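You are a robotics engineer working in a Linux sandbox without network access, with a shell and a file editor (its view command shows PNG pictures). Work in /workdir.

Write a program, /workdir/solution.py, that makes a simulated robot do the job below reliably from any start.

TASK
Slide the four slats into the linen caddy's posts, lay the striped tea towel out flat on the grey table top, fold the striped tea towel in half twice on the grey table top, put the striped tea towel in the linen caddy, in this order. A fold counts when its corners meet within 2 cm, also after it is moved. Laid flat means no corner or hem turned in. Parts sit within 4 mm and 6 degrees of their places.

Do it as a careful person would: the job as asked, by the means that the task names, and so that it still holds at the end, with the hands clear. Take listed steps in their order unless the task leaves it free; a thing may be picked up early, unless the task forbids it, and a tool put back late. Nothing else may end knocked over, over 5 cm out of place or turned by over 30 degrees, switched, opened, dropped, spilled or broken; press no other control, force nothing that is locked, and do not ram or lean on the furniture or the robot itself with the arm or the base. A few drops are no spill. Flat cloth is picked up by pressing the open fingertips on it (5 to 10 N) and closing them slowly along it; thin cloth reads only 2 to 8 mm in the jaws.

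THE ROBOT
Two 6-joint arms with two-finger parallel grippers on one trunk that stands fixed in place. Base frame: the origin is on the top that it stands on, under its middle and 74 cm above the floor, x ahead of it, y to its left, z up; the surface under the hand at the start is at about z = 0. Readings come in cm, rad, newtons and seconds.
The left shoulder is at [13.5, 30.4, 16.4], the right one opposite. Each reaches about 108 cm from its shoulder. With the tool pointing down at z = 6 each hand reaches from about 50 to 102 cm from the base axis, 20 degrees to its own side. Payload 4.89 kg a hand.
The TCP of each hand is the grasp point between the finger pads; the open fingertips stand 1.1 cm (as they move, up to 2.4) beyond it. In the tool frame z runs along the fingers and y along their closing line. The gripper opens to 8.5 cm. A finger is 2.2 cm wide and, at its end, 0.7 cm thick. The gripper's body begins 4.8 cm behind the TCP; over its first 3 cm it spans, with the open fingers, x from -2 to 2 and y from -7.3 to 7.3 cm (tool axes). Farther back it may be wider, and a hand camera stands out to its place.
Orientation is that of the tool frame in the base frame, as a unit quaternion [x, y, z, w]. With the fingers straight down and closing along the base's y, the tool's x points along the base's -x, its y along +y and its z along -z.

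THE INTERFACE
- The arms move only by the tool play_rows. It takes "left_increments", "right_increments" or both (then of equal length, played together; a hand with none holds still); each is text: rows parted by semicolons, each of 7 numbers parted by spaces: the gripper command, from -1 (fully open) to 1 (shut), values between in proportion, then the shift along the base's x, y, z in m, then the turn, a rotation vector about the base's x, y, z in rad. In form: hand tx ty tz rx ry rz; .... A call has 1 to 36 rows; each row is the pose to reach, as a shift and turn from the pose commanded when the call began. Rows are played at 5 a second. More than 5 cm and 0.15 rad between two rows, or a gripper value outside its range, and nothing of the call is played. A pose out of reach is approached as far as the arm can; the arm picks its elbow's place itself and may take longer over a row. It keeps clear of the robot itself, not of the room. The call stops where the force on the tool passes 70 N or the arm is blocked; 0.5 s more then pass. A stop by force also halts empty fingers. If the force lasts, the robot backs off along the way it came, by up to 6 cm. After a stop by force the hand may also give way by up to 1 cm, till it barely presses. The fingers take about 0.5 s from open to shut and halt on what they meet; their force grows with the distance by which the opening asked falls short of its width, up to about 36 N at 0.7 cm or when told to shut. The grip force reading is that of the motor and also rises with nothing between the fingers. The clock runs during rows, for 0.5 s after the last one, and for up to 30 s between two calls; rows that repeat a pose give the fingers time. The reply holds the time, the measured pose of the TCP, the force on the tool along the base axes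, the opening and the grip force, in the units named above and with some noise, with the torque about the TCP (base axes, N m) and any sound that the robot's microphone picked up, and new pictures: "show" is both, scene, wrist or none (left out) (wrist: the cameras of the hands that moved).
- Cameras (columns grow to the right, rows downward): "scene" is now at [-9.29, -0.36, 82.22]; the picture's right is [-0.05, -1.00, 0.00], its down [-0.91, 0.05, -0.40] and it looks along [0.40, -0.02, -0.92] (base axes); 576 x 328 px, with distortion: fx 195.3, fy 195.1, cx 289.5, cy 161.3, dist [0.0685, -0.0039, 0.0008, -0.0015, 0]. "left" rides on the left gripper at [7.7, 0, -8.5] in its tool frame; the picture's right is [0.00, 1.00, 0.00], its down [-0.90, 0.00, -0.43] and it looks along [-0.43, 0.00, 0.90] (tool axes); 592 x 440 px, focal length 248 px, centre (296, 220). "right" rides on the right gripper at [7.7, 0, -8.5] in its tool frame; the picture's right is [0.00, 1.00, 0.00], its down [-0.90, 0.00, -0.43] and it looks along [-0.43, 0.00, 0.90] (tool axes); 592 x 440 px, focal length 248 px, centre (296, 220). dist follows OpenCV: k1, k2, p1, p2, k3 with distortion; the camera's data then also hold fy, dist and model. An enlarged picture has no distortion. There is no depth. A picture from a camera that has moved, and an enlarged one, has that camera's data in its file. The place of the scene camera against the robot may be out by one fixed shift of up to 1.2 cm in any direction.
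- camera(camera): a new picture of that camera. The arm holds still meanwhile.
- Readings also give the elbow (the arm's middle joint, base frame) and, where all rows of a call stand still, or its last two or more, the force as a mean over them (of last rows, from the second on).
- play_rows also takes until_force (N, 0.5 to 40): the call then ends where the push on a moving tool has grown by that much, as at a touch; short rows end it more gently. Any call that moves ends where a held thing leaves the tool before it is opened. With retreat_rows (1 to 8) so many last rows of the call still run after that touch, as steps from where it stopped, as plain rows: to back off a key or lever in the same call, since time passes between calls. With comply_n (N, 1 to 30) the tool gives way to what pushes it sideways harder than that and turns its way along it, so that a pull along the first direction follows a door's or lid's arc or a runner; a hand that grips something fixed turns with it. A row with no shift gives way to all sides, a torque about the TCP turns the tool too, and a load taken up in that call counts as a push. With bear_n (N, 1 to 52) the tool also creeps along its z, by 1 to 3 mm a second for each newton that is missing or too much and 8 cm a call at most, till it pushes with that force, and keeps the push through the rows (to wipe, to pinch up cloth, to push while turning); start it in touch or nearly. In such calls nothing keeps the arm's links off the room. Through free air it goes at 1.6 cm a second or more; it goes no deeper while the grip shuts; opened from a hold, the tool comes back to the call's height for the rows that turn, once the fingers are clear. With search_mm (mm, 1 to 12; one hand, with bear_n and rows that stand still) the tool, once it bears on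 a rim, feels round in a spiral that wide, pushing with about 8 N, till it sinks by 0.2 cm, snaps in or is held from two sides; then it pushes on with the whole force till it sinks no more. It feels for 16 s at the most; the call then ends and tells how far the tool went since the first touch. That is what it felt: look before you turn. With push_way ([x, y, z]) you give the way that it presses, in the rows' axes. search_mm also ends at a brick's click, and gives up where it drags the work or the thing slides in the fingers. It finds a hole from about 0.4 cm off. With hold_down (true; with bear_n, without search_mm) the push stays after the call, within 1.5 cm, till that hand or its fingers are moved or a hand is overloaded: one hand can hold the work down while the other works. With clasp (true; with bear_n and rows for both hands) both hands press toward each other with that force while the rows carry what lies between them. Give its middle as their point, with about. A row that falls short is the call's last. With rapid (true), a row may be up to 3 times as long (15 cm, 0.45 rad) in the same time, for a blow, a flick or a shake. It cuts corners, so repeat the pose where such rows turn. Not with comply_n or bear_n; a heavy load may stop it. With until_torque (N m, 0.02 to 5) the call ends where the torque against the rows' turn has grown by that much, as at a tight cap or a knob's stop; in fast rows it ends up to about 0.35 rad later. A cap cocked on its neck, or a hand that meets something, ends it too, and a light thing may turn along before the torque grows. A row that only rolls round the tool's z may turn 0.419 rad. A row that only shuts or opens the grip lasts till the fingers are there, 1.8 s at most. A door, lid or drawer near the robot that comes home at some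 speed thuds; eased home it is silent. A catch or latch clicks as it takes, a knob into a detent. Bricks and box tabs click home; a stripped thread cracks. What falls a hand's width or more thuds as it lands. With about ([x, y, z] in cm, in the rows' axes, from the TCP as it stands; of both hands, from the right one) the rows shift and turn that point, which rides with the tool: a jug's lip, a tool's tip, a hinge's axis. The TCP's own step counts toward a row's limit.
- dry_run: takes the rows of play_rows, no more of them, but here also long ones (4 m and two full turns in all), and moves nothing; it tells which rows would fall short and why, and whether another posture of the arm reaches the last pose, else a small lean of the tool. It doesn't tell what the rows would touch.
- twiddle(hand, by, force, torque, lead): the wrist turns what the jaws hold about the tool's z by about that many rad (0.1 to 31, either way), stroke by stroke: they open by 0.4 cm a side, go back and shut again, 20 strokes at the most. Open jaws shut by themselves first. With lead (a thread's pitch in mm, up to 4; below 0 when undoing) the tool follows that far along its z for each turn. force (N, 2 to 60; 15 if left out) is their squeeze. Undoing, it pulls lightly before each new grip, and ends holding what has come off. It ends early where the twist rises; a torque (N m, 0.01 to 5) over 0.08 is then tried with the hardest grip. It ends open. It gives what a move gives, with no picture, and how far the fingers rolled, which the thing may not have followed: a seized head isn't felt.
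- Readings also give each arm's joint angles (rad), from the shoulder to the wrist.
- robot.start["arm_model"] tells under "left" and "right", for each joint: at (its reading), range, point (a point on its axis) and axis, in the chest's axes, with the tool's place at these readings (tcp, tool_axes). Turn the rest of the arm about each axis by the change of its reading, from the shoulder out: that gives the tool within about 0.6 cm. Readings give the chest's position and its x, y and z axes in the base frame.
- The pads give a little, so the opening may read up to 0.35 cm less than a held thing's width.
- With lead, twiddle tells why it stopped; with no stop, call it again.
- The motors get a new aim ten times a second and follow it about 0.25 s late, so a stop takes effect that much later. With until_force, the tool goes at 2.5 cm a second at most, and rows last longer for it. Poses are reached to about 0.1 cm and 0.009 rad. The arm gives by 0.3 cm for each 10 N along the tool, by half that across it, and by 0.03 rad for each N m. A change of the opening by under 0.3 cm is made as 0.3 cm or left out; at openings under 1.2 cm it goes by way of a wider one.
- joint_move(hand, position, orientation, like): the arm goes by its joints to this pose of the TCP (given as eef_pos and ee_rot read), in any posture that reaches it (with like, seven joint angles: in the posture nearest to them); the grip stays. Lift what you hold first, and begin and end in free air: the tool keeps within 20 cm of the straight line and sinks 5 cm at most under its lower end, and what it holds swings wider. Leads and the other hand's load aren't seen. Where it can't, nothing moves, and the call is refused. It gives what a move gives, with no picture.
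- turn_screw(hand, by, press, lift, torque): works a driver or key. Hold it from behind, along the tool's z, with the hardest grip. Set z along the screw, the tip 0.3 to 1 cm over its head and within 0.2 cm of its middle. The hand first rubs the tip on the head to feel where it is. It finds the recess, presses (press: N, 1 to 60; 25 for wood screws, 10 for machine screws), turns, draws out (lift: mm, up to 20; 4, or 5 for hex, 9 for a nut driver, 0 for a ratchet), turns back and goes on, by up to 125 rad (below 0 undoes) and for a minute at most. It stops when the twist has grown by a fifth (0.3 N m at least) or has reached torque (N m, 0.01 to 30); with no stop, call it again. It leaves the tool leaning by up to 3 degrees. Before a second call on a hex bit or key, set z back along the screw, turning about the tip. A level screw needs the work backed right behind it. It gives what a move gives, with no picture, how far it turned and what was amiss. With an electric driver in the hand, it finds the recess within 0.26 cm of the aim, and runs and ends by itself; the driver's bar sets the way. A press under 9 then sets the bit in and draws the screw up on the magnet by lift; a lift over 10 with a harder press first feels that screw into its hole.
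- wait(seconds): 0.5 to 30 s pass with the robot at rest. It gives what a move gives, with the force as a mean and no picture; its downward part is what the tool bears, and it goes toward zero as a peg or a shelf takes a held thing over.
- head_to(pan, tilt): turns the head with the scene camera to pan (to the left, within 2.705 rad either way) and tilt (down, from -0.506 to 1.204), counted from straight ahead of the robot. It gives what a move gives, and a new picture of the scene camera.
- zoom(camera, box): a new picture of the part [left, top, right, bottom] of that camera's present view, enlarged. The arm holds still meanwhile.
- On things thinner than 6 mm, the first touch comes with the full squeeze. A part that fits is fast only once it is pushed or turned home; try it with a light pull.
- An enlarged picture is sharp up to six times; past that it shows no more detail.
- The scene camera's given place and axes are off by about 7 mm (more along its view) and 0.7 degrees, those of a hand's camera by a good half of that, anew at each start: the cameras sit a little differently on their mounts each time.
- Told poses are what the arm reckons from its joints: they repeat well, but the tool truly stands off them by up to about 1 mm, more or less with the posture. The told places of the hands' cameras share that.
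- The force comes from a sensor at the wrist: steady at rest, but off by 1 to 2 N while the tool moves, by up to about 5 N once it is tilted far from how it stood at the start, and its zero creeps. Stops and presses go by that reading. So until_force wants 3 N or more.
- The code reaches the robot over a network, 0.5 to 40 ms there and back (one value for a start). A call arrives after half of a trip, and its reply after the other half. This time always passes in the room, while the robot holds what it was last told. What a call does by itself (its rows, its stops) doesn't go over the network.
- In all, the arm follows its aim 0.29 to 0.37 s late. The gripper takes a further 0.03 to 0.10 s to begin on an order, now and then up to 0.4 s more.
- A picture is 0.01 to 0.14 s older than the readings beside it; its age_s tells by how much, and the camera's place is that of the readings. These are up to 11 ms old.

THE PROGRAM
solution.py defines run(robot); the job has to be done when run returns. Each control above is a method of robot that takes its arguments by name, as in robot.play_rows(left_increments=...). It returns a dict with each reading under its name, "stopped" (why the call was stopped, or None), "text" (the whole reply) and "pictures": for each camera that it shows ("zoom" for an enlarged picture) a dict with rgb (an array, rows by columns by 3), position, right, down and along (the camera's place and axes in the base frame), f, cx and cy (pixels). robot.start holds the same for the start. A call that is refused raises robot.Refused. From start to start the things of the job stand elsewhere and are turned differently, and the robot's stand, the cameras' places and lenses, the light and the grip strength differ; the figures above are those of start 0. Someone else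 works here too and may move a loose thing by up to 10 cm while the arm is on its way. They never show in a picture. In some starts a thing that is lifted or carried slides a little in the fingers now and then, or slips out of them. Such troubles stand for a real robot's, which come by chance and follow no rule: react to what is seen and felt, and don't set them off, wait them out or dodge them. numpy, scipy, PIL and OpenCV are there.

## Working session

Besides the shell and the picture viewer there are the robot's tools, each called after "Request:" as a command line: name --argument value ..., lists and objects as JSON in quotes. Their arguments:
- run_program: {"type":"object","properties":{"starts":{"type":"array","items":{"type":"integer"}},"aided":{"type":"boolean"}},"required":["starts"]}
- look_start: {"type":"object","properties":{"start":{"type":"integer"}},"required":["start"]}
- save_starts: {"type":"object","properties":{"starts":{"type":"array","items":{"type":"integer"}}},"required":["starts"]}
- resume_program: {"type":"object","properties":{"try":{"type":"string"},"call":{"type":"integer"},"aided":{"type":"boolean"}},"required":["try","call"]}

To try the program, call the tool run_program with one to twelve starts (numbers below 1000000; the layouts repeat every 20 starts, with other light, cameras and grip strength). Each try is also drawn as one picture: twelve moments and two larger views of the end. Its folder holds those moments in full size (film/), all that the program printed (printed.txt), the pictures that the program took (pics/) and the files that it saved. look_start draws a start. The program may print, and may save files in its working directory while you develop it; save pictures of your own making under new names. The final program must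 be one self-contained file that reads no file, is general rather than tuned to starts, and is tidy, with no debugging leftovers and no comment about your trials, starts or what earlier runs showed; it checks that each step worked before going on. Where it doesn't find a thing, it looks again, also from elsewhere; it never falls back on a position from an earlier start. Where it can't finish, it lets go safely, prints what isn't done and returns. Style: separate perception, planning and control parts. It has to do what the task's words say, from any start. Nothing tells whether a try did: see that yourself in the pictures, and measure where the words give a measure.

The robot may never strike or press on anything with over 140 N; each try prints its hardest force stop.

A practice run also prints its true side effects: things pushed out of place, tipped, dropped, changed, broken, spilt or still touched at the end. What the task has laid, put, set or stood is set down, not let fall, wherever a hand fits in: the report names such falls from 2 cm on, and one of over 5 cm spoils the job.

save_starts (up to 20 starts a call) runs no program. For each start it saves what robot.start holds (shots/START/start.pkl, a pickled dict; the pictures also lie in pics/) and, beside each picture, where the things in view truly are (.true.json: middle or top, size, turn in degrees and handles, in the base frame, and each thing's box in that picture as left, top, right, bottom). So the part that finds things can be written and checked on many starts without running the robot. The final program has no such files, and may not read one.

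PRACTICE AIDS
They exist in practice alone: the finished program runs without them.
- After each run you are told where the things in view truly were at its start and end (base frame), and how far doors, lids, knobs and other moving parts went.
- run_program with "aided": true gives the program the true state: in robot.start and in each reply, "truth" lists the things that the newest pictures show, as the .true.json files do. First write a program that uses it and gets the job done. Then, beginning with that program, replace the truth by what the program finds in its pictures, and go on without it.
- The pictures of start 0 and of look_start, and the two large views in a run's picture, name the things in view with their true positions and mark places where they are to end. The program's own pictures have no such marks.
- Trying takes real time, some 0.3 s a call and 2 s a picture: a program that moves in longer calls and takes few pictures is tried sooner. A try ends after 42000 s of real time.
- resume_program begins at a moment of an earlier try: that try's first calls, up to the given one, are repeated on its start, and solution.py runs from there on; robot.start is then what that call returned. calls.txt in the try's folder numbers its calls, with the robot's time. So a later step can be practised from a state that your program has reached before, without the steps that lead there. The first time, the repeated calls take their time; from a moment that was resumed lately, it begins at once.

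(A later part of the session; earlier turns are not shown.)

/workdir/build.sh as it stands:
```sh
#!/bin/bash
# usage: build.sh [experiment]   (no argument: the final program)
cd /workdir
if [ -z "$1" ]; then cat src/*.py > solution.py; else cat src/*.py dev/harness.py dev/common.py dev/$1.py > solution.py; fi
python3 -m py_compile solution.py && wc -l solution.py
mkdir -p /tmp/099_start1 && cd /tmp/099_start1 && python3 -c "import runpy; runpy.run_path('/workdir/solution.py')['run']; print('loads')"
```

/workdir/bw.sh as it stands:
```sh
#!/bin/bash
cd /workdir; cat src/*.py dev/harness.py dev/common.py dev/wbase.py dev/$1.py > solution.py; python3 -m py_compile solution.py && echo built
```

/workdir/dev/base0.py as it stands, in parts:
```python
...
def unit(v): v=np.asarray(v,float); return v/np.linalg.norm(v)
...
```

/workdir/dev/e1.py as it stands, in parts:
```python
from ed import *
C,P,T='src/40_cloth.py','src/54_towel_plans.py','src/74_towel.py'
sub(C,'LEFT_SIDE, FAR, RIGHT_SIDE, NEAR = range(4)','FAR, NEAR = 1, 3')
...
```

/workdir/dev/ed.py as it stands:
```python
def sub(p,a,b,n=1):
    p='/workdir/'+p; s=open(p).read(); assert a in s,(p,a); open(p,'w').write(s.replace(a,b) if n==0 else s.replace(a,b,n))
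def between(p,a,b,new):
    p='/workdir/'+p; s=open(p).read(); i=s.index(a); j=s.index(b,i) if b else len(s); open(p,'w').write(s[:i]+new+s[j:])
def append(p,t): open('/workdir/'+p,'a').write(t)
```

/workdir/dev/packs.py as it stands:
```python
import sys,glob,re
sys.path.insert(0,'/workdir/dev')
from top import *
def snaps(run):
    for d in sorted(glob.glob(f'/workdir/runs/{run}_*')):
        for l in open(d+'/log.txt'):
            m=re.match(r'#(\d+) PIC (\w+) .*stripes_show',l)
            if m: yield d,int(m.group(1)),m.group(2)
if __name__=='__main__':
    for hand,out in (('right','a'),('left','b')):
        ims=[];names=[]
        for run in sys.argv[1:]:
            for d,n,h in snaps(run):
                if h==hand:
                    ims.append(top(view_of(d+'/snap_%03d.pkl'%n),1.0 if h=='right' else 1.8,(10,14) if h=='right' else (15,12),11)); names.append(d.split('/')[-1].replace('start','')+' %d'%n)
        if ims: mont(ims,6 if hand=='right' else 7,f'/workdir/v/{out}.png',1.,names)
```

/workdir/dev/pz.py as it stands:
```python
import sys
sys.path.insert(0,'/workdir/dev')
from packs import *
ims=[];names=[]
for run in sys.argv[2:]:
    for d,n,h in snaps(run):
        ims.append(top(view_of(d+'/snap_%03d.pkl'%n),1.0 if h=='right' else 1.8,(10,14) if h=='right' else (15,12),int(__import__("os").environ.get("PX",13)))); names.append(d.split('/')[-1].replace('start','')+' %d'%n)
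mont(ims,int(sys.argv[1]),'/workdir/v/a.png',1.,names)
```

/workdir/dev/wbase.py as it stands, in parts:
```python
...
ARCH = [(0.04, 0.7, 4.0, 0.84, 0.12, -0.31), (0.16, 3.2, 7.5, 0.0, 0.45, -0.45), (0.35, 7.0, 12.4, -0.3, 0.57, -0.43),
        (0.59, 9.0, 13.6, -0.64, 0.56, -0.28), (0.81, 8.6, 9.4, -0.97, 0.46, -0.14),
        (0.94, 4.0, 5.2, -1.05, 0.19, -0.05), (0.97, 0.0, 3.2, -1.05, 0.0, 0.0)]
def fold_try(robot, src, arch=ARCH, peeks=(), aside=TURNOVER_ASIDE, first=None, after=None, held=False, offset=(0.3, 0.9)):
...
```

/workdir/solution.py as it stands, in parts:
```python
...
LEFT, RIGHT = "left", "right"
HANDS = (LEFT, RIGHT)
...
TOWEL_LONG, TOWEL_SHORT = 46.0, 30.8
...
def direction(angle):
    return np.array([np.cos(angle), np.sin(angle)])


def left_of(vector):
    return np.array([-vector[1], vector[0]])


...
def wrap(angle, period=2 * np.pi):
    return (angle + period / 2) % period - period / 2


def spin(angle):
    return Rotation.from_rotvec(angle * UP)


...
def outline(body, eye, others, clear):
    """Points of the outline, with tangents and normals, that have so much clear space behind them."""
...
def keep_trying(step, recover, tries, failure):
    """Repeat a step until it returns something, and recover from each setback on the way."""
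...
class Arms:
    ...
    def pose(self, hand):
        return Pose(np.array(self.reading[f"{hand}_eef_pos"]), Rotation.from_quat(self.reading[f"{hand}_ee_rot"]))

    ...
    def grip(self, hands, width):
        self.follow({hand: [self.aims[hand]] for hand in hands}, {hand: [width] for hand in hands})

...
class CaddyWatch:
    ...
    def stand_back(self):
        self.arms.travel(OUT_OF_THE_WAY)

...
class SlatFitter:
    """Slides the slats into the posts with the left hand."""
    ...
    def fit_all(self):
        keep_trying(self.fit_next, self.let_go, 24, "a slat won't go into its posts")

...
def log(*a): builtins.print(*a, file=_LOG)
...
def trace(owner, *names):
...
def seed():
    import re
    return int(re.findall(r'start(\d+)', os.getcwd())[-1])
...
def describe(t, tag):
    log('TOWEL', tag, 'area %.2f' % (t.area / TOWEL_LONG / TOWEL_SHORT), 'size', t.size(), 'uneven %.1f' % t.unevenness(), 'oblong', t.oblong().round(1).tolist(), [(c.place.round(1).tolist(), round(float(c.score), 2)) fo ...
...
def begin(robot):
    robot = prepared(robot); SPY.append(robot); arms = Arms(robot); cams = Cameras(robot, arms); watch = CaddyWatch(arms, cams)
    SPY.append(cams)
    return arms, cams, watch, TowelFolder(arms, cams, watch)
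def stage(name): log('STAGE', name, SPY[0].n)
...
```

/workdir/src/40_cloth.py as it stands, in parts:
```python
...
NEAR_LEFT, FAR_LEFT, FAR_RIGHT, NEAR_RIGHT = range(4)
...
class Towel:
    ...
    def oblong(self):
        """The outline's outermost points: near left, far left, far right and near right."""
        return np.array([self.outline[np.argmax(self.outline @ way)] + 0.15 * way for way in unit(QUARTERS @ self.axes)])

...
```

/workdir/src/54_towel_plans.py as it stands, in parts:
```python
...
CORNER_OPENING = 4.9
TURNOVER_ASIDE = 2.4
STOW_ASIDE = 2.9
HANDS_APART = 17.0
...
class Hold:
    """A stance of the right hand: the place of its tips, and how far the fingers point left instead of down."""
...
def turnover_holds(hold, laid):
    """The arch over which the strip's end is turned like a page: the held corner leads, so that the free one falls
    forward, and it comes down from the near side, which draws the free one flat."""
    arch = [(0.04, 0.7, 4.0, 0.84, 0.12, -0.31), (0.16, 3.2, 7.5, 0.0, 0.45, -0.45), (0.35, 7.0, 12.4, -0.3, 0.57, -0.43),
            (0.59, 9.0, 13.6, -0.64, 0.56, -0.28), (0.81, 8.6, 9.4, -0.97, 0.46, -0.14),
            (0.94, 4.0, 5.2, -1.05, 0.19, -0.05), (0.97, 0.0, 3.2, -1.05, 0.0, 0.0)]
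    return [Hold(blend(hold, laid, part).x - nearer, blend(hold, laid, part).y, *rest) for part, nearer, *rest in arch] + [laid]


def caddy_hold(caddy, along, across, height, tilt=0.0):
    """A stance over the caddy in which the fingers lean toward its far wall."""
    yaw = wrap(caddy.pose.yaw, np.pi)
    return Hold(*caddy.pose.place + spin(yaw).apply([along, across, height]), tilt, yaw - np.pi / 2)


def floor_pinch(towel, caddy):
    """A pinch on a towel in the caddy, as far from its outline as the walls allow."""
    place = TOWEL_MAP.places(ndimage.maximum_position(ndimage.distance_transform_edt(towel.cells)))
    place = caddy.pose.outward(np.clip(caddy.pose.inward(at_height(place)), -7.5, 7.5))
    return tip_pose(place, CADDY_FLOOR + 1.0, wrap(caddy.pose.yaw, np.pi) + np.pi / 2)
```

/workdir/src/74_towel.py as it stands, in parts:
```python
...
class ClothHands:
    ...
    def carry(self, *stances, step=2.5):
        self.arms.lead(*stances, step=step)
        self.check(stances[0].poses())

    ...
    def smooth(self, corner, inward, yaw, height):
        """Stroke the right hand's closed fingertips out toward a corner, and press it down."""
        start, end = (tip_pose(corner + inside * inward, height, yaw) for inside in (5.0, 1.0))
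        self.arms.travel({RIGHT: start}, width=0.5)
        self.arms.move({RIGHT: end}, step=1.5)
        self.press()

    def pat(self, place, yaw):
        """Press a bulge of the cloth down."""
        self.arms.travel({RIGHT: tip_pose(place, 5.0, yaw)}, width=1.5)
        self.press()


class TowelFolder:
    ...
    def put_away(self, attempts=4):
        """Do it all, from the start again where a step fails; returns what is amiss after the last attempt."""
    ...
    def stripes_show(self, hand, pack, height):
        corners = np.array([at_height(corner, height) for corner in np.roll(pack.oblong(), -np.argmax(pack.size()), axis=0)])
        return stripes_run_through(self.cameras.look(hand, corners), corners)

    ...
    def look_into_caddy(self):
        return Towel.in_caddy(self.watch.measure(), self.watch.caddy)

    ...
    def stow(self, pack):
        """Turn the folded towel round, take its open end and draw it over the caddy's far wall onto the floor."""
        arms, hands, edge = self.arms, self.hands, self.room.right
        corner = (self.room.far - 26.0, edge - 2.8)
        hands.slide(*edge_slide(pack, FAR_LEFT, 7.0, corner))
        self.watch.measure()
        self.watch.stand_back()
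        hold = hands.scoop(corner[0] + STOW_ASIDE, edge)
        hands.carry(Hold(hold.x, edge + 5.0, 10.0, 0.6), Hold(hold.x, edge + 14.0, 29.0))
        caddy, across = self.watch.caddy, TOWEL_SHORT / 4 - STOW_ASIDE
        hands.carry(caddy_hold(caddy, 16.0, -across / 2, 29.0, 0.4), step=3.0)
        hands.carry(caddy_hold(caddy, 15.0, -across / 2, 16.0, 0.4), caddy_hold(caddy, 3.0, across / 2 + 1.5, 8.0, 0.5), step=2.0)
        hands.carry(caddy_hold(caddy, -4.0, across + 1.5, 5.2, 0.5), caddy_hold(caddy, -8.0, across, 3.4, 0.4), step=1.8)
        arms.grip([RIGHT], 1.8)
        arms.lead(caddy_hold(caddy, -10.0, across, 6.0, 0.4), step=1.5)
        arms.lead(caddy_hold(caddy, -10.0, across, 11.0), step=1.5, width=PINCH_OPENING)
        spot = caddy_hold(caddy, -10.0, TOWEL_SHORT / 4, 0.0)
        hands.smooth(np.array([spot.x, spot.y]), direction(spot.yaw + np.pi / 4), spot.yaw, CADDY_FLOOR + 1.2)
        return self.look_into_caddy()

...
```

View /workdir/v/a.png

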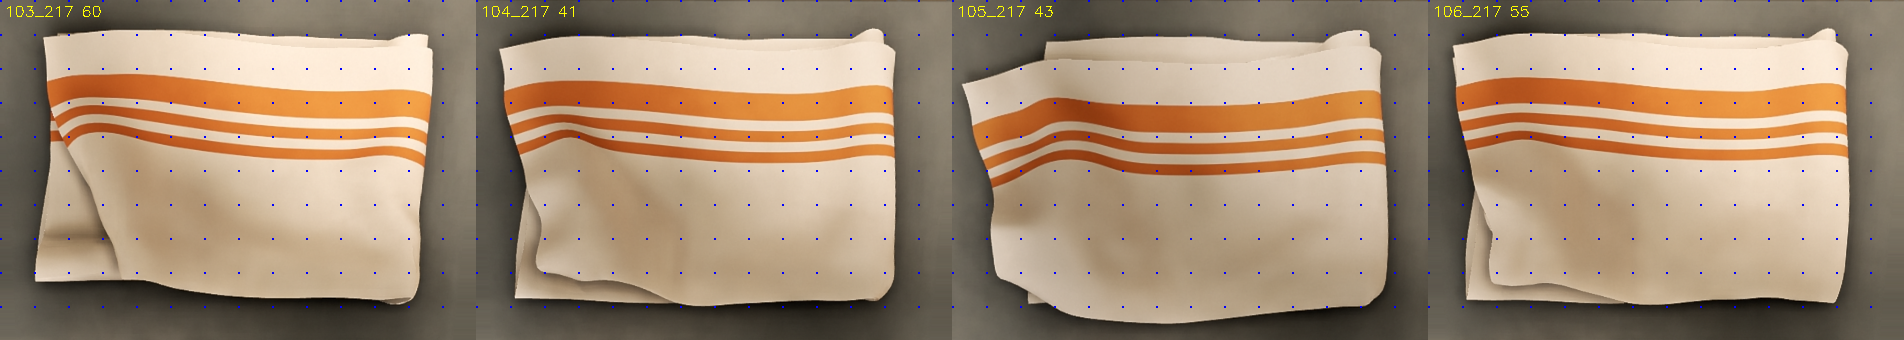

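```bash
cd /workdir; cat > dev/w6.py <<'E'
HEAD = ARCH[:3]
BANK = HEAD + [(0.59, 9.0, 13.6, -0.64, 0.56, -0.2), (0.81, 8.6, 9.4, -0.97, 0.4, 0.1), (0.94, 4.0, 5.2, -1.05, 0.1, 0.25), (0.97, 0.0, 3.2, -1.05, 0.0, 0.15)]
def go(robot):
    if N == 107: fold_try(robot, '088', aside=4.5)
    if N == 108: fold_try(robot, '088', aside=6.3)
    if N == 109: fold_try(robot, '088', BANK, aside=4.5)
E
./bw.sh w6
```

```text
built
```

Request:
resume_program --try "088_start217" --call 299 --aided true

```text
start 217: the program ran to its end; ended at 685 s after 42 calls; force stops 0; side effects: none; picture: runs/107_start217/film.png
truly, at the start (base frame, cm): linen caddy middle [45.5, 7.5, 3.2], turned 90.0 degrees; long green slat middle [43.5, 23.1, 3.3], turned 179.0 degrees; short green slat middle [43.6, 26.5, 3.3], turned 179.0 degrees; short green slat middle [43.6, 29.9, 3.3], turned 179.0 degrees; long green slat middle [43.6, 33.3, 3.3], turned 179.0 degrees; striped tea towel middle [44.3, -27.4, 2.1], its own corners [[32.4, -29.8, 0.1], [35.9, -20.3, 0.1], [41.0, -20.1, 0.1], [53.1, -34.0, 0.1]], 21% lying open; grey table top top [27.0, -11.0, 0.0], turned 90.0 degrees; linen caddy top [45.5, 7.5, 0.8], turned 90.0 degrees; slat rack middle [43.6, 28.2, 1.1], turned 89.0 degrees
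truly, at the end (base frame, cm): linen caddy middle [45.5, 7.5, 3.2], turned 90.0 degrees; long green slat middle [45.5, -3.6, 3.3], turned -180.0 degrees; short green slat middle [59.5, 7.4, 3.3], turned 90.0 degrees; short green slat middle [31.5, 7.4, 3.3], turned 90.0 degrees; long green slat middle [45.5, 18.4, 3.3], turned -180.0 degrees; striped tea towel middle [56.1, -37.9, 0.4], its own corners [[64.0, -26.8, 0.9], [64.1, -27.0, 0.4], [64.1, -27.8, 0.3], [63.9, -28.0, 0.1]], 26% lying open; grey table top top [27.0, -11.0, 0.0], turned 90.0 degrees; linen caddy top [45.5, 7.5, 0.8], turned 90.0 degrees; slat rack middle [43.6, 28.1, 1.1], turned 89.0 degrees
RESULT stripes True spread 1.4 top [2.3] [15.85 23.11 16.59 22.57]
```

Request:
resume_program --try "088_start217" --call 299 --aided true

```text
start 217: the program ran to its end; ended at 685 s after 42 calls; force stops 0; side effects: none; picture: runs/108_start217/film.png
truly, at the start (base frame, cm): linen caddy middle [45.5, 7.5, 3.2], turned 90.0 degrees; long green slat middle [43.5, 23.1, 3.3], turned 179.0 degrees; short green slat middle [43.6, 26.5, 3.3], turned 179.0 degrees; short green slat middle [43.6, 29.9, 3.3], turned 179.0 degrees; long green slat middle [43.6, 33.3, 3.3], turned 179.0 degrees; striped tea towel middle [44.3, -27.4, 2.1], its own corners [[32.4, -29.8, 0.1], [35.9, -20.3, 0.1], [41.0, -20.1, 0.1], [53.1, -34.0, 0.1]], 21% lying open; grey table top top [27.0, -11.0, 0.0], turned 90.0 degrees; linen caddy top [45.5, 7.5, 0.8], turned 90.0 degrees; slat rack middle [43.6, 28.2, 1.1], turned 89.0 degrees
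truly, at the end (base frame, cm): linen caddy middle [45.5, 7.5, 3.2], turned 90.0 degrees; long green slat middle [45.5, -3.6, 3.3], turned -180.0 degrees; short green slat middle [59.5, 7.4, 3.3], turned 90.0 degrees; short green slat middle [31.5, 7.4, 3.3], turned 90.0 degrees; long green slat middle [45.5, 18.4, 3.3], turned -180.0 degrees; striped tea towel middle [56.7, -37.2, 0.6], its own corners [[62.0, -26.1, 0.1], [61.2, -28.0, 0.4], [64.3, -27.1, 0.2], [64.1, -27.2, 0.1]], 26% lying open; grey table top top [27.0, -11.0, 0.0], turned 90.0 degrees; linen caddy top [45.5, 7.5, 0.8], turned 90.0 degrees; slat rack middle [43.6, 28.1, 1.1], turned 89.0 degrees
RESULT stripes True spread 3.2 top [2.2] [14.81 23.17 16.65 22.28]
```

Request:
resume_program --try "088_start217" --call 299 --aided true

```text
start 217: the program ran to its end; ended at 687 s after 41 calls; force stops 0; side effects: none; picture: runs/109_start217/film.png
truly, at the start (base frame, cm): linen caddy middle [45.5, 7.5, 3.2], turned 90.0 degrees; long green slat middle [43.5, 23.1, 3.3], turned 179.0 degrees; short green slat middle [43.6, 26.5, 3.3], turned 179.0 degrees; short green slat middle [43.6, 29.9, 3.3], turned 179.0 degrees; long green slat middle [43.6, 33.3, 3.3], turned 179.0 degrees; striped tea towel middle [44.3, -27.4, 2.1], its own corners [[32.4, -29.8, 0.1], [35.9, -20.3, 0.1], [41.0, -20.1, 0.1], [53.1, -34.0, 0.1]], 21% lying open; grey table top top [27.0, -11.0, 0.0], turned 90.0 degrees; linen caddy top [45.5, 7.5, 0.8], turned 90.0 degrees; slat rack middle [43.6, 28.2, 1.1], turned 89.0 degrees
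truly, at the end (base frame, cm): linen caddy middle [45.5, 7.5, 3.2], turned 90.0 degrees; long green slat middle [45.5, -3.6, 3.3], turned -180.0 degrees; short green slat middle [59.5, 7.4, 3.3], turned 90.0 degrees; short green slat middle [31.5, 7.4, 3.3], turned 90.0 degrees; long green slat middle [45.5, 18.4, 3.3], turned -180.0 degrees; striped tea towel middle [56.5, -37.6, 0.5], its own corners [[64.3, -26.4, 0.9], [64.2, -26.4, 0.4], [64.0, -27.2, 0.3], [63.9, -27.3, 0.1]], 26% lying open; grey table top top [27.0, -11.0, 0.0], turned 90.0 degrees; linen caddy top [45.5, 7.5, 0.8], turned 90.0 degrees; slat rack middle [43.6, 28.1, 1.1], turned 89.0 degrees
RESULT stripes True spread 1.3 top [2.3] [16.16 23.04 16.31 22.23]
```

```bash
cd /workdir; PX=17 python3 dev/pz.py 4 103 107 108 109
```

```text
(no output)
```

View /workdir/v/a.png

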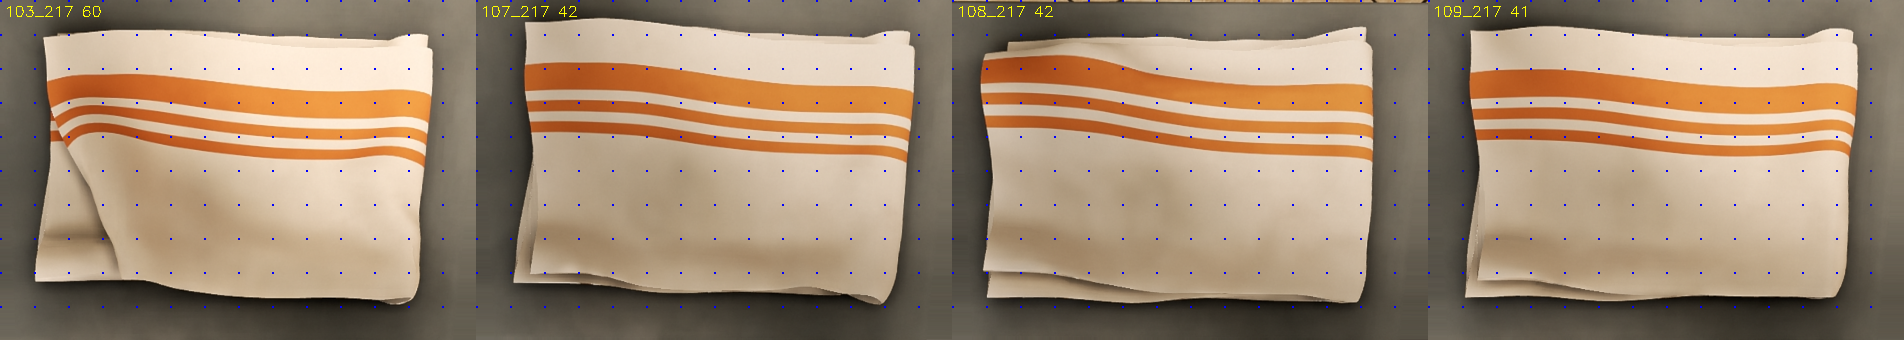

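```bash
cd /workdir; cat > dev/w7.py <<'E'
HEAD = ARCH[:3]
BANK = HEAD + [(0.59, 9.0, 13.6, -0.64, 0.56, -0.2), (0.81, 8.6, 9.4, -0.97, 0.4, 0.1), (0.94, 4.0, 5.2, -1.05, 0.1, 0.25), (0.97, 0.0, 3.2, -1.05, 0.0, 0.15)]
def stroke(height):
    def after(arms, hands, pack, corners): hands.smooth(pack.oblong()[NEAR_LEFT], unit([1.0, -1.0]), np.pi / 4, height)
    return after
def go(robot):
    if N == 110: fold_try(robot, '088', BANK, aside=3.4, after=stroke(1.2))
    if N == 111: fold_try(robot, '088', BANK, aside=2.4, after=stroke(0.8))
E
./bw.sh w7
```

```text
built
```

Request:
resume_program --try "088_start217" --call 299 --aided true

```text
start 217: the program ran to its end; ended at 699 s after 50 calls; force stops 0; side effects: none; picture: runs/110_start217/film.png
truly, at the start (base frame, cm): linen caddy middle [45.5, 7.5, 3.2], turned 90.0 degrees; long green slat middle [43.5, 23.1, 3.3], turned 179.0 degrees; short green slat middle [43.6, 26.5, 3.3], turned 179.0 degrees; short green slat middle [43.6, 29.9, 3.3], turned 179.0 degrees; long green slat middle [43.6, 33.3, 3.3], turned 179.0 degrees; striped tea towel middle [44.3, -27.4, 2.1], its own corners [[32.4, -29.8, 0.1], [35.9, -20.3, 0.1], [41.0, -20.1, 0.1], [53.1, -34.0, 0.1]], 21% lying open; grey table top top [27.0, -11.0, 0.0], turned 90.0 degrees; linen caddy top [45.5, 7.5, 0.8], turned 90.0 degrees; slat rack middle [43.6, 28.2, 1.1], turned 89.0 degrees
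truly, at the end (base frame, cm): linen caddy middle [45.5, 7.5, 3.2], turned 90.0 degrees; long green slat middle [45.5, -3.6, 3.3], turned -180.0 degrees; short green slat middle [59.5, 7.4, 3.3], turned 90.0 degrees; short green slat middle [31.5, 7.4, 3.3], turned 90.0 degrees; long green slat middle [45.5, 18.4, 3.3], turned -180.0 degrees; striped tea towel middle [56.1, -36.9, 0.5], its own corners [[62.5, -24.4, 0.4], [63.2, -25.3, 0.1], [64.1, -27.1, 0.3], [63.9, -27.2, 0.1]], 27% lying open; grey table top top [27.0, -11.0, 0.0], turned 90.0 degrees; linen caddy top [45.5, 7.5, 0.8], turned 90.0 degrees; slat rack middle [43.6, 28.1, 1.1], turned 89.0 degrees
RESULT stripes True spread 1.3 top [2.4] [15.65 23.24 16.39 22.51]
RESULT stripes True spread 3.1 top [2.6] [15.15 23.56 16.66 22.35]
```

Request:
resume_program --try "088_start217" --call 299 --aided true

```text
start 217: the program ran to its end; ended at 698 s after 50 calls; force stops 0; side effects: none; picture: runs/111_start217/film.png
truly, at the start (base frame, cm): linen caddy middle [45.5, 7.5, 3.2], turned 90.0 degrees; long green slat middle [43.5, 23.1, 3.3], turned 179.0 degrees; short green slat middle [43.6, 26.5, 3.3], turned 179.0 degrees; short green slat middle [43.6, 29.9, 3.3], turned 179.0 degrees; long green slat middle [43.6, 33.3, 3.3], turned 179.0 degrees; striped tea towel middle [44.3, -27.4, 2.1], its own corners [[32.4, -29.8, 0.1], [35.9, -20.3, 0.1], [41.0, -20.1, 0.1], [53.1, -34.0, 0.1]], 21% lying open; grey table top top [27.0, -11.0, 0.0], turned 90.0 degrees; linen caddy top [45.5, 7.5, 0.8], turned 90.0 degrees; slat rack middle [43.6, 28.2, 1.1], turned 89.0 degrees
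truly, at the end (base frame, cm): linen caddy middle [45.5, 7.5, 3.2], turned 90.0 degrees; long green slat middle [45.5, -3.6, 3.3], turned -180.0 degrees; short green slat middle [59.5, 7.4, 3.3], turned 90.0 degrees; short green slat middle [31.5, 7.4, 3.3], turned 90.0 degrees; long green slat middle [45.5, 18.4, 3.3], turned -180.0 degrees; striped tea towel middle [54.7, -35.7, 0.6], its own corners [[60.4, -23.2, 0.5], [60.8, -24.4, 0.3], [62.7, -25.3, 0.3], [62.5, -25.4, 0.1]], 27% lying open; grey table top top [27.0, -11.0, 0.0], turned 90.0 degrees; linen caddy top [45.5, 7.5, 0.8], turned 90.0 degrees; slat rack middle [43.6, 28.1, 1.1], turned 89.0 degrees
RESULT stripes True spread 1.2 top [3.8] [14.57 23.16 16.1  22.35]
RESULT stripes True spread 3.1 top [2.6] [15.6  21.36 16.83 22.34]
```

```bash
cd /workdir; PX=17 python3 dev/pz.py 4 110 111; grep -h "smooth" runs/11[01]*/log.txt | sed 's/ T\[[^]]*\]//g' | cut -c1-150
```

```text
#31 t=670.8 go/fold_try/turn_try/smooth/travel/move/complete | r [60.7, -30.53, 3.54] y-45.2 F[-0.4, -0.2, 1.5] op0.48 
#32 t=672.2 go/fold_try/turn_try/smooth/move/complete | r [63.52, -27.67, 3.6] y-45.2 F[0.0, -0.4, 1.6] op0.48 
#33 t=673.6 go/fold_try/turn_try/smooth/press/touch/push | r [63.55, -27.67, 2.92] y-45.2 F[-0.4, -0.3, 3.0] op0.48 STOP stopped in row 5 (right hand)
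#34 t=675.0 go/fold_try/turn_try/smooth/press/move/complete | r [63.53, -27.69, 12.97] y-45.2 F[-0.2, -0.2, 1.0] op0.48 
#43 t=690.9 d_try/turn_try/after/smooth/travel/move/complete | r [52.49, -29.58, 3.68] y44.9 F[-0.3, -0.2, 1.6] op0.4 
#44 t=692.3 go/fold_try/turn_try/after/smooth/move/complete | r [49.67, -26.77, 3.6] y44.9 F[0.6, -0.4, 1.3] op0.4 
#45 t=693.8 /fold_try/turn_try/after/smooth/press/touch/push | r [49.74, -26.78, 2.93] y44.8 F[0.3, -0.2, 3.8] op0.4 STOP stopped in row 5 (right hand
#46 t=695.2 ld_try/turn_try/after/smooth/press/move/complete | r [49.65, -26.76, 12.98] y44.8 F[0.2, -0.4, 0.6] op0.4 
#31 t=669.1 go/fold_try/turn_try/smooth/travel/move/complete | r [60.44, -30.3, 3.54] y-45.0 F[-0.3, -0.3, 1.7] op0.48 
#32 t=670.5 go/fold_try/turn_try/smooth/move/complete | r [63.23, -27.43, 3.54] y-45.0 F[-0.5, -0.6, 0.9] op0.48 
#33 t=671.9 go/fold_try/turn_try/smooth/press/touch/push | r [63.33, -27.46, 2.9] y-45.0 F[-0.5, 0.0, 3.8] op0.48 STOP stopped in row 5 (right hand): 
#34 t=673.3 go/fold_try/turn_try/smooth/press/move/complete | r [63.27, -27.45, 13.0] y-45.0 F[0.0, -0.3, 0.8] op0.48 
#43 t=689.8 d_try/turn_try/after/smooth/travel/move/complete | r [53.1, -29.59, 3.22] y44.7 F[-0.3, -0.4, 2.7] op0.4 
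#44 t=691.2 go/fold_try/turn_try/after/smooth/move/complete | r [50.32, -26.72, 3.26] y44.7 F[0.3, -0.8, 1.6] op0.4 
#45 t=692.4 /fold_try/turn_try/after/smooth/press/touch/push | r [50.32, -26.75, 2.87] y44.7 F[-0.4, -0.2, 3.5] op0.4 STOP stopped in row 4 (right han
#46 t=693.8 ld_try/turn_try/after/smooth/press/move/complete | r [50.3, -26.74, 12.94] y44.7 F[-0.2, 0.0, 1.1] op0.4 
```

View /workdir/v/a.png

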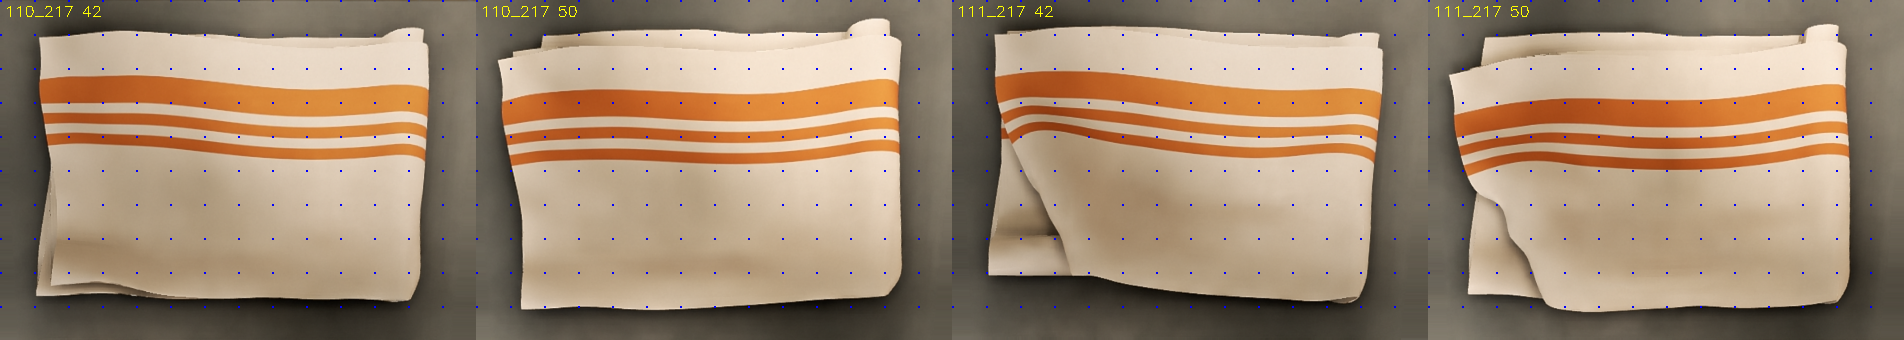

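```bash
cd /workdir; python3 - <<'E'
import sys; sys.path.insert(0,'dev')
from ed import *
sub('src/54_towel_plans.py','TURNOVER_ASIDE = 2.4\nSTOW_ASIDE = 2.9','TURNOVER_ASIDE = 3.6\nSTOW_ASIDE = 3.6')
sub('src/54_towel_plans.py',"""(0.59, 9.0, 13.6, -0.64, 0.56, -0.28), (0.81, 8.6, 9.4, -0.97, 0.46, -0.14),
            (0.94, 4.0, 5.2, -1.05, 0.19, -0.05), (0.97, 0.0, 3.2, -1.05, 0.0, 0.0)]""","""(0.59, 9.0, 13.6, -0.64, 0.56, -0.2), (0.81, 8.6, 9.4, -0.97, 0.4, 0.1),
            (0.94, 4.0, 5.2, -1.05, 0.1, 0.25), (0.97, 0.0, 3.2, -1.05, 0.0, 0.15)]""")
between('src/54_towel_plans.py','def caddy_hold(','def floor_pinch(','''def caddy_hold(caddy, along, across, height, tilt=0.0, turn=0.0, bank=0.0):
    """A stance over the caddy in which the fingers lean toward its far wall."""
    yaw = wrap(caddy.pose.yaw, np.pi)
    return Hold(*caddy.pose.place + spin(yaw).apply([along, across, height]), tilt, yaw - np.pi / 2 + turn, bank)


def stowing_holds(caddy, across):
    """The way over the caddy's far wall and down to its floor. The hand banks until the towel hangs plumb below the
    held corner, and draws it in aslant, so that the free corner trails and doesn't curl under."""
    way = [(16.0, -2.4, 29.0, 0.25, 0.0, 0.5), (15.0, -2.4, 16.0, 0.3, 0.0, 0.45), (3.0, across - 2.8, 8.0, 0.5, 0.2, 0.18),
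           (-4.0, across + 0.3, 5.2, 0.5, 0.15), (-8.0, across, 3.4, 0.4)]
    return [caddy_hold(caddy, *stance) for stance in way]


''')
between('src/74_towel.py','        hands.carry(Hold(hold.x, edge + 5.0, 10.0, 0.6)','        arms.grip([RIGHT], 1.8)','''        caddy, across = self.watch.caddy, TOWEL_SHORT / 4 - STOW_ASIDE
        beyond, *inward = stowing_holds(caddy, across)
        hands.carry(Hold(hold.x, edge + 5.0, 10.0, 0.6, bank=beyond.bank / 2), Hold(hold.x, edge + 14.0, 29.0, bank=beyond.bank))
        hands.carry(beyond, step=3.0)
        hands.carry(*inward, step=2.0)
''')
E
cat > dev/y16.py <<'E'
T0 = time.time()
class TooSlow(Exception): pass
def minutes(): return (time.time() - T0) / 60
TURNOVER_ASIDE = (3.3, 3.9)[seed() % 2]; STOW_ASIDE = (3.2, 4.0, 4.8)[seed() % 3]
trace(None, 'stripes_run_through'); trace(Towel, 'lies_folded')
def staged(name, tag):
    f = getattr(TowelFolder, name)
    def traced(self, *a):
        if name == 'spread': log('TEST', dict(aside=TURNOVER_ASIDE, stow_aside=STOW_ASIDE))
        t = f(self, *a)
        if name == 'stow' and t:
            describe(t, 'caddy'); stage('prepat'); self.stripes_show(LEFT, t, 1.8); self.watch.stand_back()
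            caddy = self.watch.caddy; yaw = wrap(caddy.pose.yaw, np.pi); way = unit(direction(yaw) - left_of(direction(yaw)))
            self.hands.pat(t.outline[np.argmax(t.outline @ way)] - 2.8 * way, yaw); t = self.look_into_caddy()
        stage(tag); return t
    setattr(TowelFolder, name, traced)
for a in (('spread', 'flat'), ('fold_lengthwise', 'fold1'), ('fold_across', 'fold2'), ('stow', 'stowed')): staged(*a)
_print = print
def print(*a): log('SETBACK', *a); _print(*a)
def go(robot):
    arms, cams, watch, f = begin(robot)
    keep_trying(watch.get_bearings, watch.stand_back, 3, "the caddy can't be located")
    for h in HANDS: log('CORR', h, *cams.corrections[h])
    fitter = SlatFitter(arms, cams, watch); fitter.fit_all(); log('CADDY', *watch.caddy.pose.place, watch.caddy.pose.yaw); stage('slats')
    fetch = f.fetch
    def timed(*a):
        if minutes() > 55: raise TooSlow()
        return fetch(*a)
    f.fetch = timed
    try: _print('flaws', f.put_away())
    except TooSlow: _print('cut off')
    watch.stand_back()
E
./build.sh y16; cat dev/precheck.py; python3 dev/precheck.py; sed -n '/def stow/,/def take_out/p' src/74_towel.py; python3 - <<'E'
import runpy,numpy as np,os
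os.chdir('/tmp/099_start1')
S=runpy.run_path('/workdir/solution.py')
c=S['caddy_body'](S['Pose'](np.array([54.,17,0]),S['spin'](0.1)))
print(*S['stowing_holds'](c,4.1),sep='\n')
E
```

```text
2242 solution.py
loads
"""runs solution.py on a fake robot that replays pictures of an earlier run, to catch harness errors"""
import sys, os, runpy, pickle, traceback, re
sys.path.insert(0,'/workdir/dev')
from smoke import Fake, rec, np
run=sys.argv[1] if len(sys.argv)>1 else '073_start187'
P=[int(l.split()[0][1:]) for l in open(f'/workdir/runs/{run}/log.txt') if ' PIC ' in l]
class F(Fake):
    k=0
    def zoom(s,camera,box):
        s.k+=1
        if s.k>12: raise SystemExit('ok so far')
        r=rec(run,P[s.k-1]); return dict(pictures={'zoom':r['pic']},truth=r['truth'],text='')
os.makedirs('/tmp/099_start1',exist_ok=True); os.chdir('/tmp/099_start1')
rb=F(); rb.r['clock']=0.
runpy.run_path('/workdir/solution.py')['run'](rb)
    def stow(self, pack):
        """Turn the folded towel round, take its open end and draw it over the caddy's far wall onto the floor."""
        arms, hands, edge = self.arms, self.hands, self.room.right
        corner = (self.room.far - 26.0, edge - 2.8)
        hands.slide(*edge_slide(pack, FAR_LEFT, 7.0, corner))
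        self.watch.measure()
        self.watch.stand_back()
        hold = hands.scoop(corner[0] + STOW_ASIDE, edge)
        caddy, across = self.watch.caddy, TOWEL_SHORT / 4 - STOW_ASIDE
        beyond, *inward = stowing_holds(caddy, across)
        hands.carry(Hold(hold.x, edge + 5.0, 10.0, 0.6, bank=beyond.bank / 2), Hold(hold.x, edge + 14.0, 29.0, bank=beyond.bank))
        hands.carry(beyond, step=3.0)
        hands.carry(*inward, step=2.0)
        arms.grip([RIGHT], 1.8)
        arms.lead(caddy_hold(caddy, -10.0, across, 6.0, 0.4), step=1.5)
        arms.lead(caddy_hold(caddy, -10.0, across, 11.0), step=1.5, width=PINCH_OPENING)
        spot = caddy_hold(caddy, -10.0, TOWEL_SHORT / 4, 0.0)
        hands.smooth(np.array([spot.x, spot.y]), direction(spot.yaw + np.pi / 4), spot.yaw, CADDY_FLOOR + 1.2)
        return self.look_into_caddy()

    def take_out(self, towel):
Hold(x=np.float64(70.1596668444008), y=np.float64(16.20932466968199), z=np.float64(29.0), tilt=0.25, yaw=-1.4707963267948965, bank=0.5)
Hold(x=np.float64(69.16466267912277), y=np.float64(16.109491253035163), z=np.float64(16.0), tilt=0.3, yaw=-1.4707963267948965, bank=0.45)
Hold(x=np.float64(56.8552290541932), y=np.float64(18.593005664801918), z=np.float64(8.0), tilt=0.5, yaw=-1.2707963267948965, bank=0.18)
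Hold(x=np.float64(49.58071630564185), y=np.float64(20.978684660636), z=np.float64(5.2), tilt=0.5, yaw=-1.3207963267948966, bank=0.0)
Hold(x=np.float64(45.6306496695238), y=np.float64(20.28084974446528), z=np.float64(3.4), tilt=0.4, yaw=-1.4707963267948965, bank=0.0)ok so far
```

```bash
cd /workdir && ls && ls src dev | head -150 && wc -l src/* solution.py && cat dev/y16.py
```

```text
__pycache__
build.sh
bw.sh
dev
model
old
pics
runs
shots
solution.py
src
start0
v
zb.sh
dev:
base0.py
base10.py
base11.py
base12.py
base6.py
base7.py
base8.py
base9.py
common.py
e.py
e1.py
e2.py
e3.py
e4.py
e5.py
e6.py
e7.py
e8.py
ed.py
harness.py
lg.sh
lib.py
looks.py
lp.sh
mont.py
packs.py
peeks.py
pk.py
precheck.py
pz.py
rep.py
seq.py
set_fold2.pkl
set_hem.pkl
set_stowed.pkl
sh.sh
sl2.py
slatlog.py
smoke.py
smoke6.py
smoke7.py
smoke8.py
t1.py
t10.py
t11.py
t12.py
t13.py
t14.py
t15.py
t16.py
t17.py
t18.py
t19.py
t2.py
t20.py
t21.py
t22.py
t23.py
t24.py
t25.py
t26.py
t27.py
t28.py
t29.py
t3.py
t30.py
t31.py
t32.py
t33.py
t34.py
t35.py
t36.py
t37.py
t38.py
t39.py
t4.py
t40.py
t41.py
t42.py
t43.py
t44.py
t45.py
t46.py
t47.py
t48.py
t49.py
t5.py
t50.py
t51.py
t52.py
t53.py
t54.py
t55.py
t56.py
t6.py
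t60.py
t61.py
t62.py
t63.py
t64.py
t65.py
t66.py
t67.py
t68.py
t69.py
t7.py
t70.py
t71.py
t8.py
t9.py
top.py
w1.py
w2.py
w3.py
w4.py
w5.py
w6.py
w7.py
wbase.py
x1.py
x2.py
x3.py
x4.py
x5.py
x6.py
x7.py
x8.py
y1.py
y10.py
y11.py
y12.py
y13.py
y14.py
y15.py
y16.py
y2.py
y3.py
y4.py
y5.py
y6.py
y7.py
y8.py
y9.py
z1.py
zbase.py

src:
00_head.py
10_geometry.py
    55 src/00_head.py
   107 src/10_geometry.py
    63 src/20_view.py
   306 src/30_rigid.py
   256 src/40_cloth.py
    92 src/50_poses.py
   100 src/52_slat_plans.py
   235 src/54_towel_plans.py
   152 src/60_control.py
   158 src/70_survey.py
   208 src/72_slats.py
   347 src/74_towel.py
    21 src/90_run.py
  2242 solution.py
  4342 total
T0 = time.time()
class TooSlow(Exception): pass
def minutes(): return (time.time() - T0) / 60
TURNOVER_ASIDE = (3.3, 3.9)[seed() % 2]; STOW_ASIDE = (3.2, 4.0, 4.8)[seed() % 3]
trace(None, 'stripes_run_through'); trace(Towel, 'lies_folded')
def staged(name, tag):
    f = getattr(TowelFolder, name)
    def traced(self, *a):
        if name == 'spread': log('TEST', dict(aside=TURNOVER_ASIDE, stow_aside=STOW_ASIDE))
        t = f(self, *a)
        if name == 'stow' and t:
            describe(t, 'caddy'); stage('prepat'); self.stripes_show(LEFT, t, 1.8); self.watch.stand_back()
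            caddy = self.watch.caddy; yaw = wrap(caddy.pose.yaw, np.pi); way = unit(direction(yaw) - left_of(direction(yaw)))
            self.hands.pat(t.outline[np.argmax(t.outline @ way)] - 2.8 * way, yaw); t = self.look_into_caddy()
        stage(tag); return t
    setattr(TowelFolder, name, traced)
for a in (('spread', 'flat'), ('fold_lengthwise', 'fold1'), ('fold_across', 'fold2'), ('stow', 'stowed')): staged(*a)
_print = print
def print(*a): log('SETBACK', *a); _print(*a)
def go(robot):
    arms, cams, watch, f = begin(robot)
    keep_trying(watch.get_bearings, watch.stand_back, 3, "the caddy can't be located")
    for h in HANDS: log('CORR', h, *cams.corrections[h])
    fitter = SlatFitter(arms, cams, watch); fitter.fit_all(); log('CADDY', *watch.caddy.pose.place, watch.caddy.pose.yaw); stage('slats')
    fetch = f.fetch
    def timed(*a):
        if minutes() > 55: raise TooSlow()
        return fetch(*a)
    f.fetch = timed
    try: _print('flaws', f.put_away())
    except TooSlow: _print('cut off')
    watch.stand_back()
```

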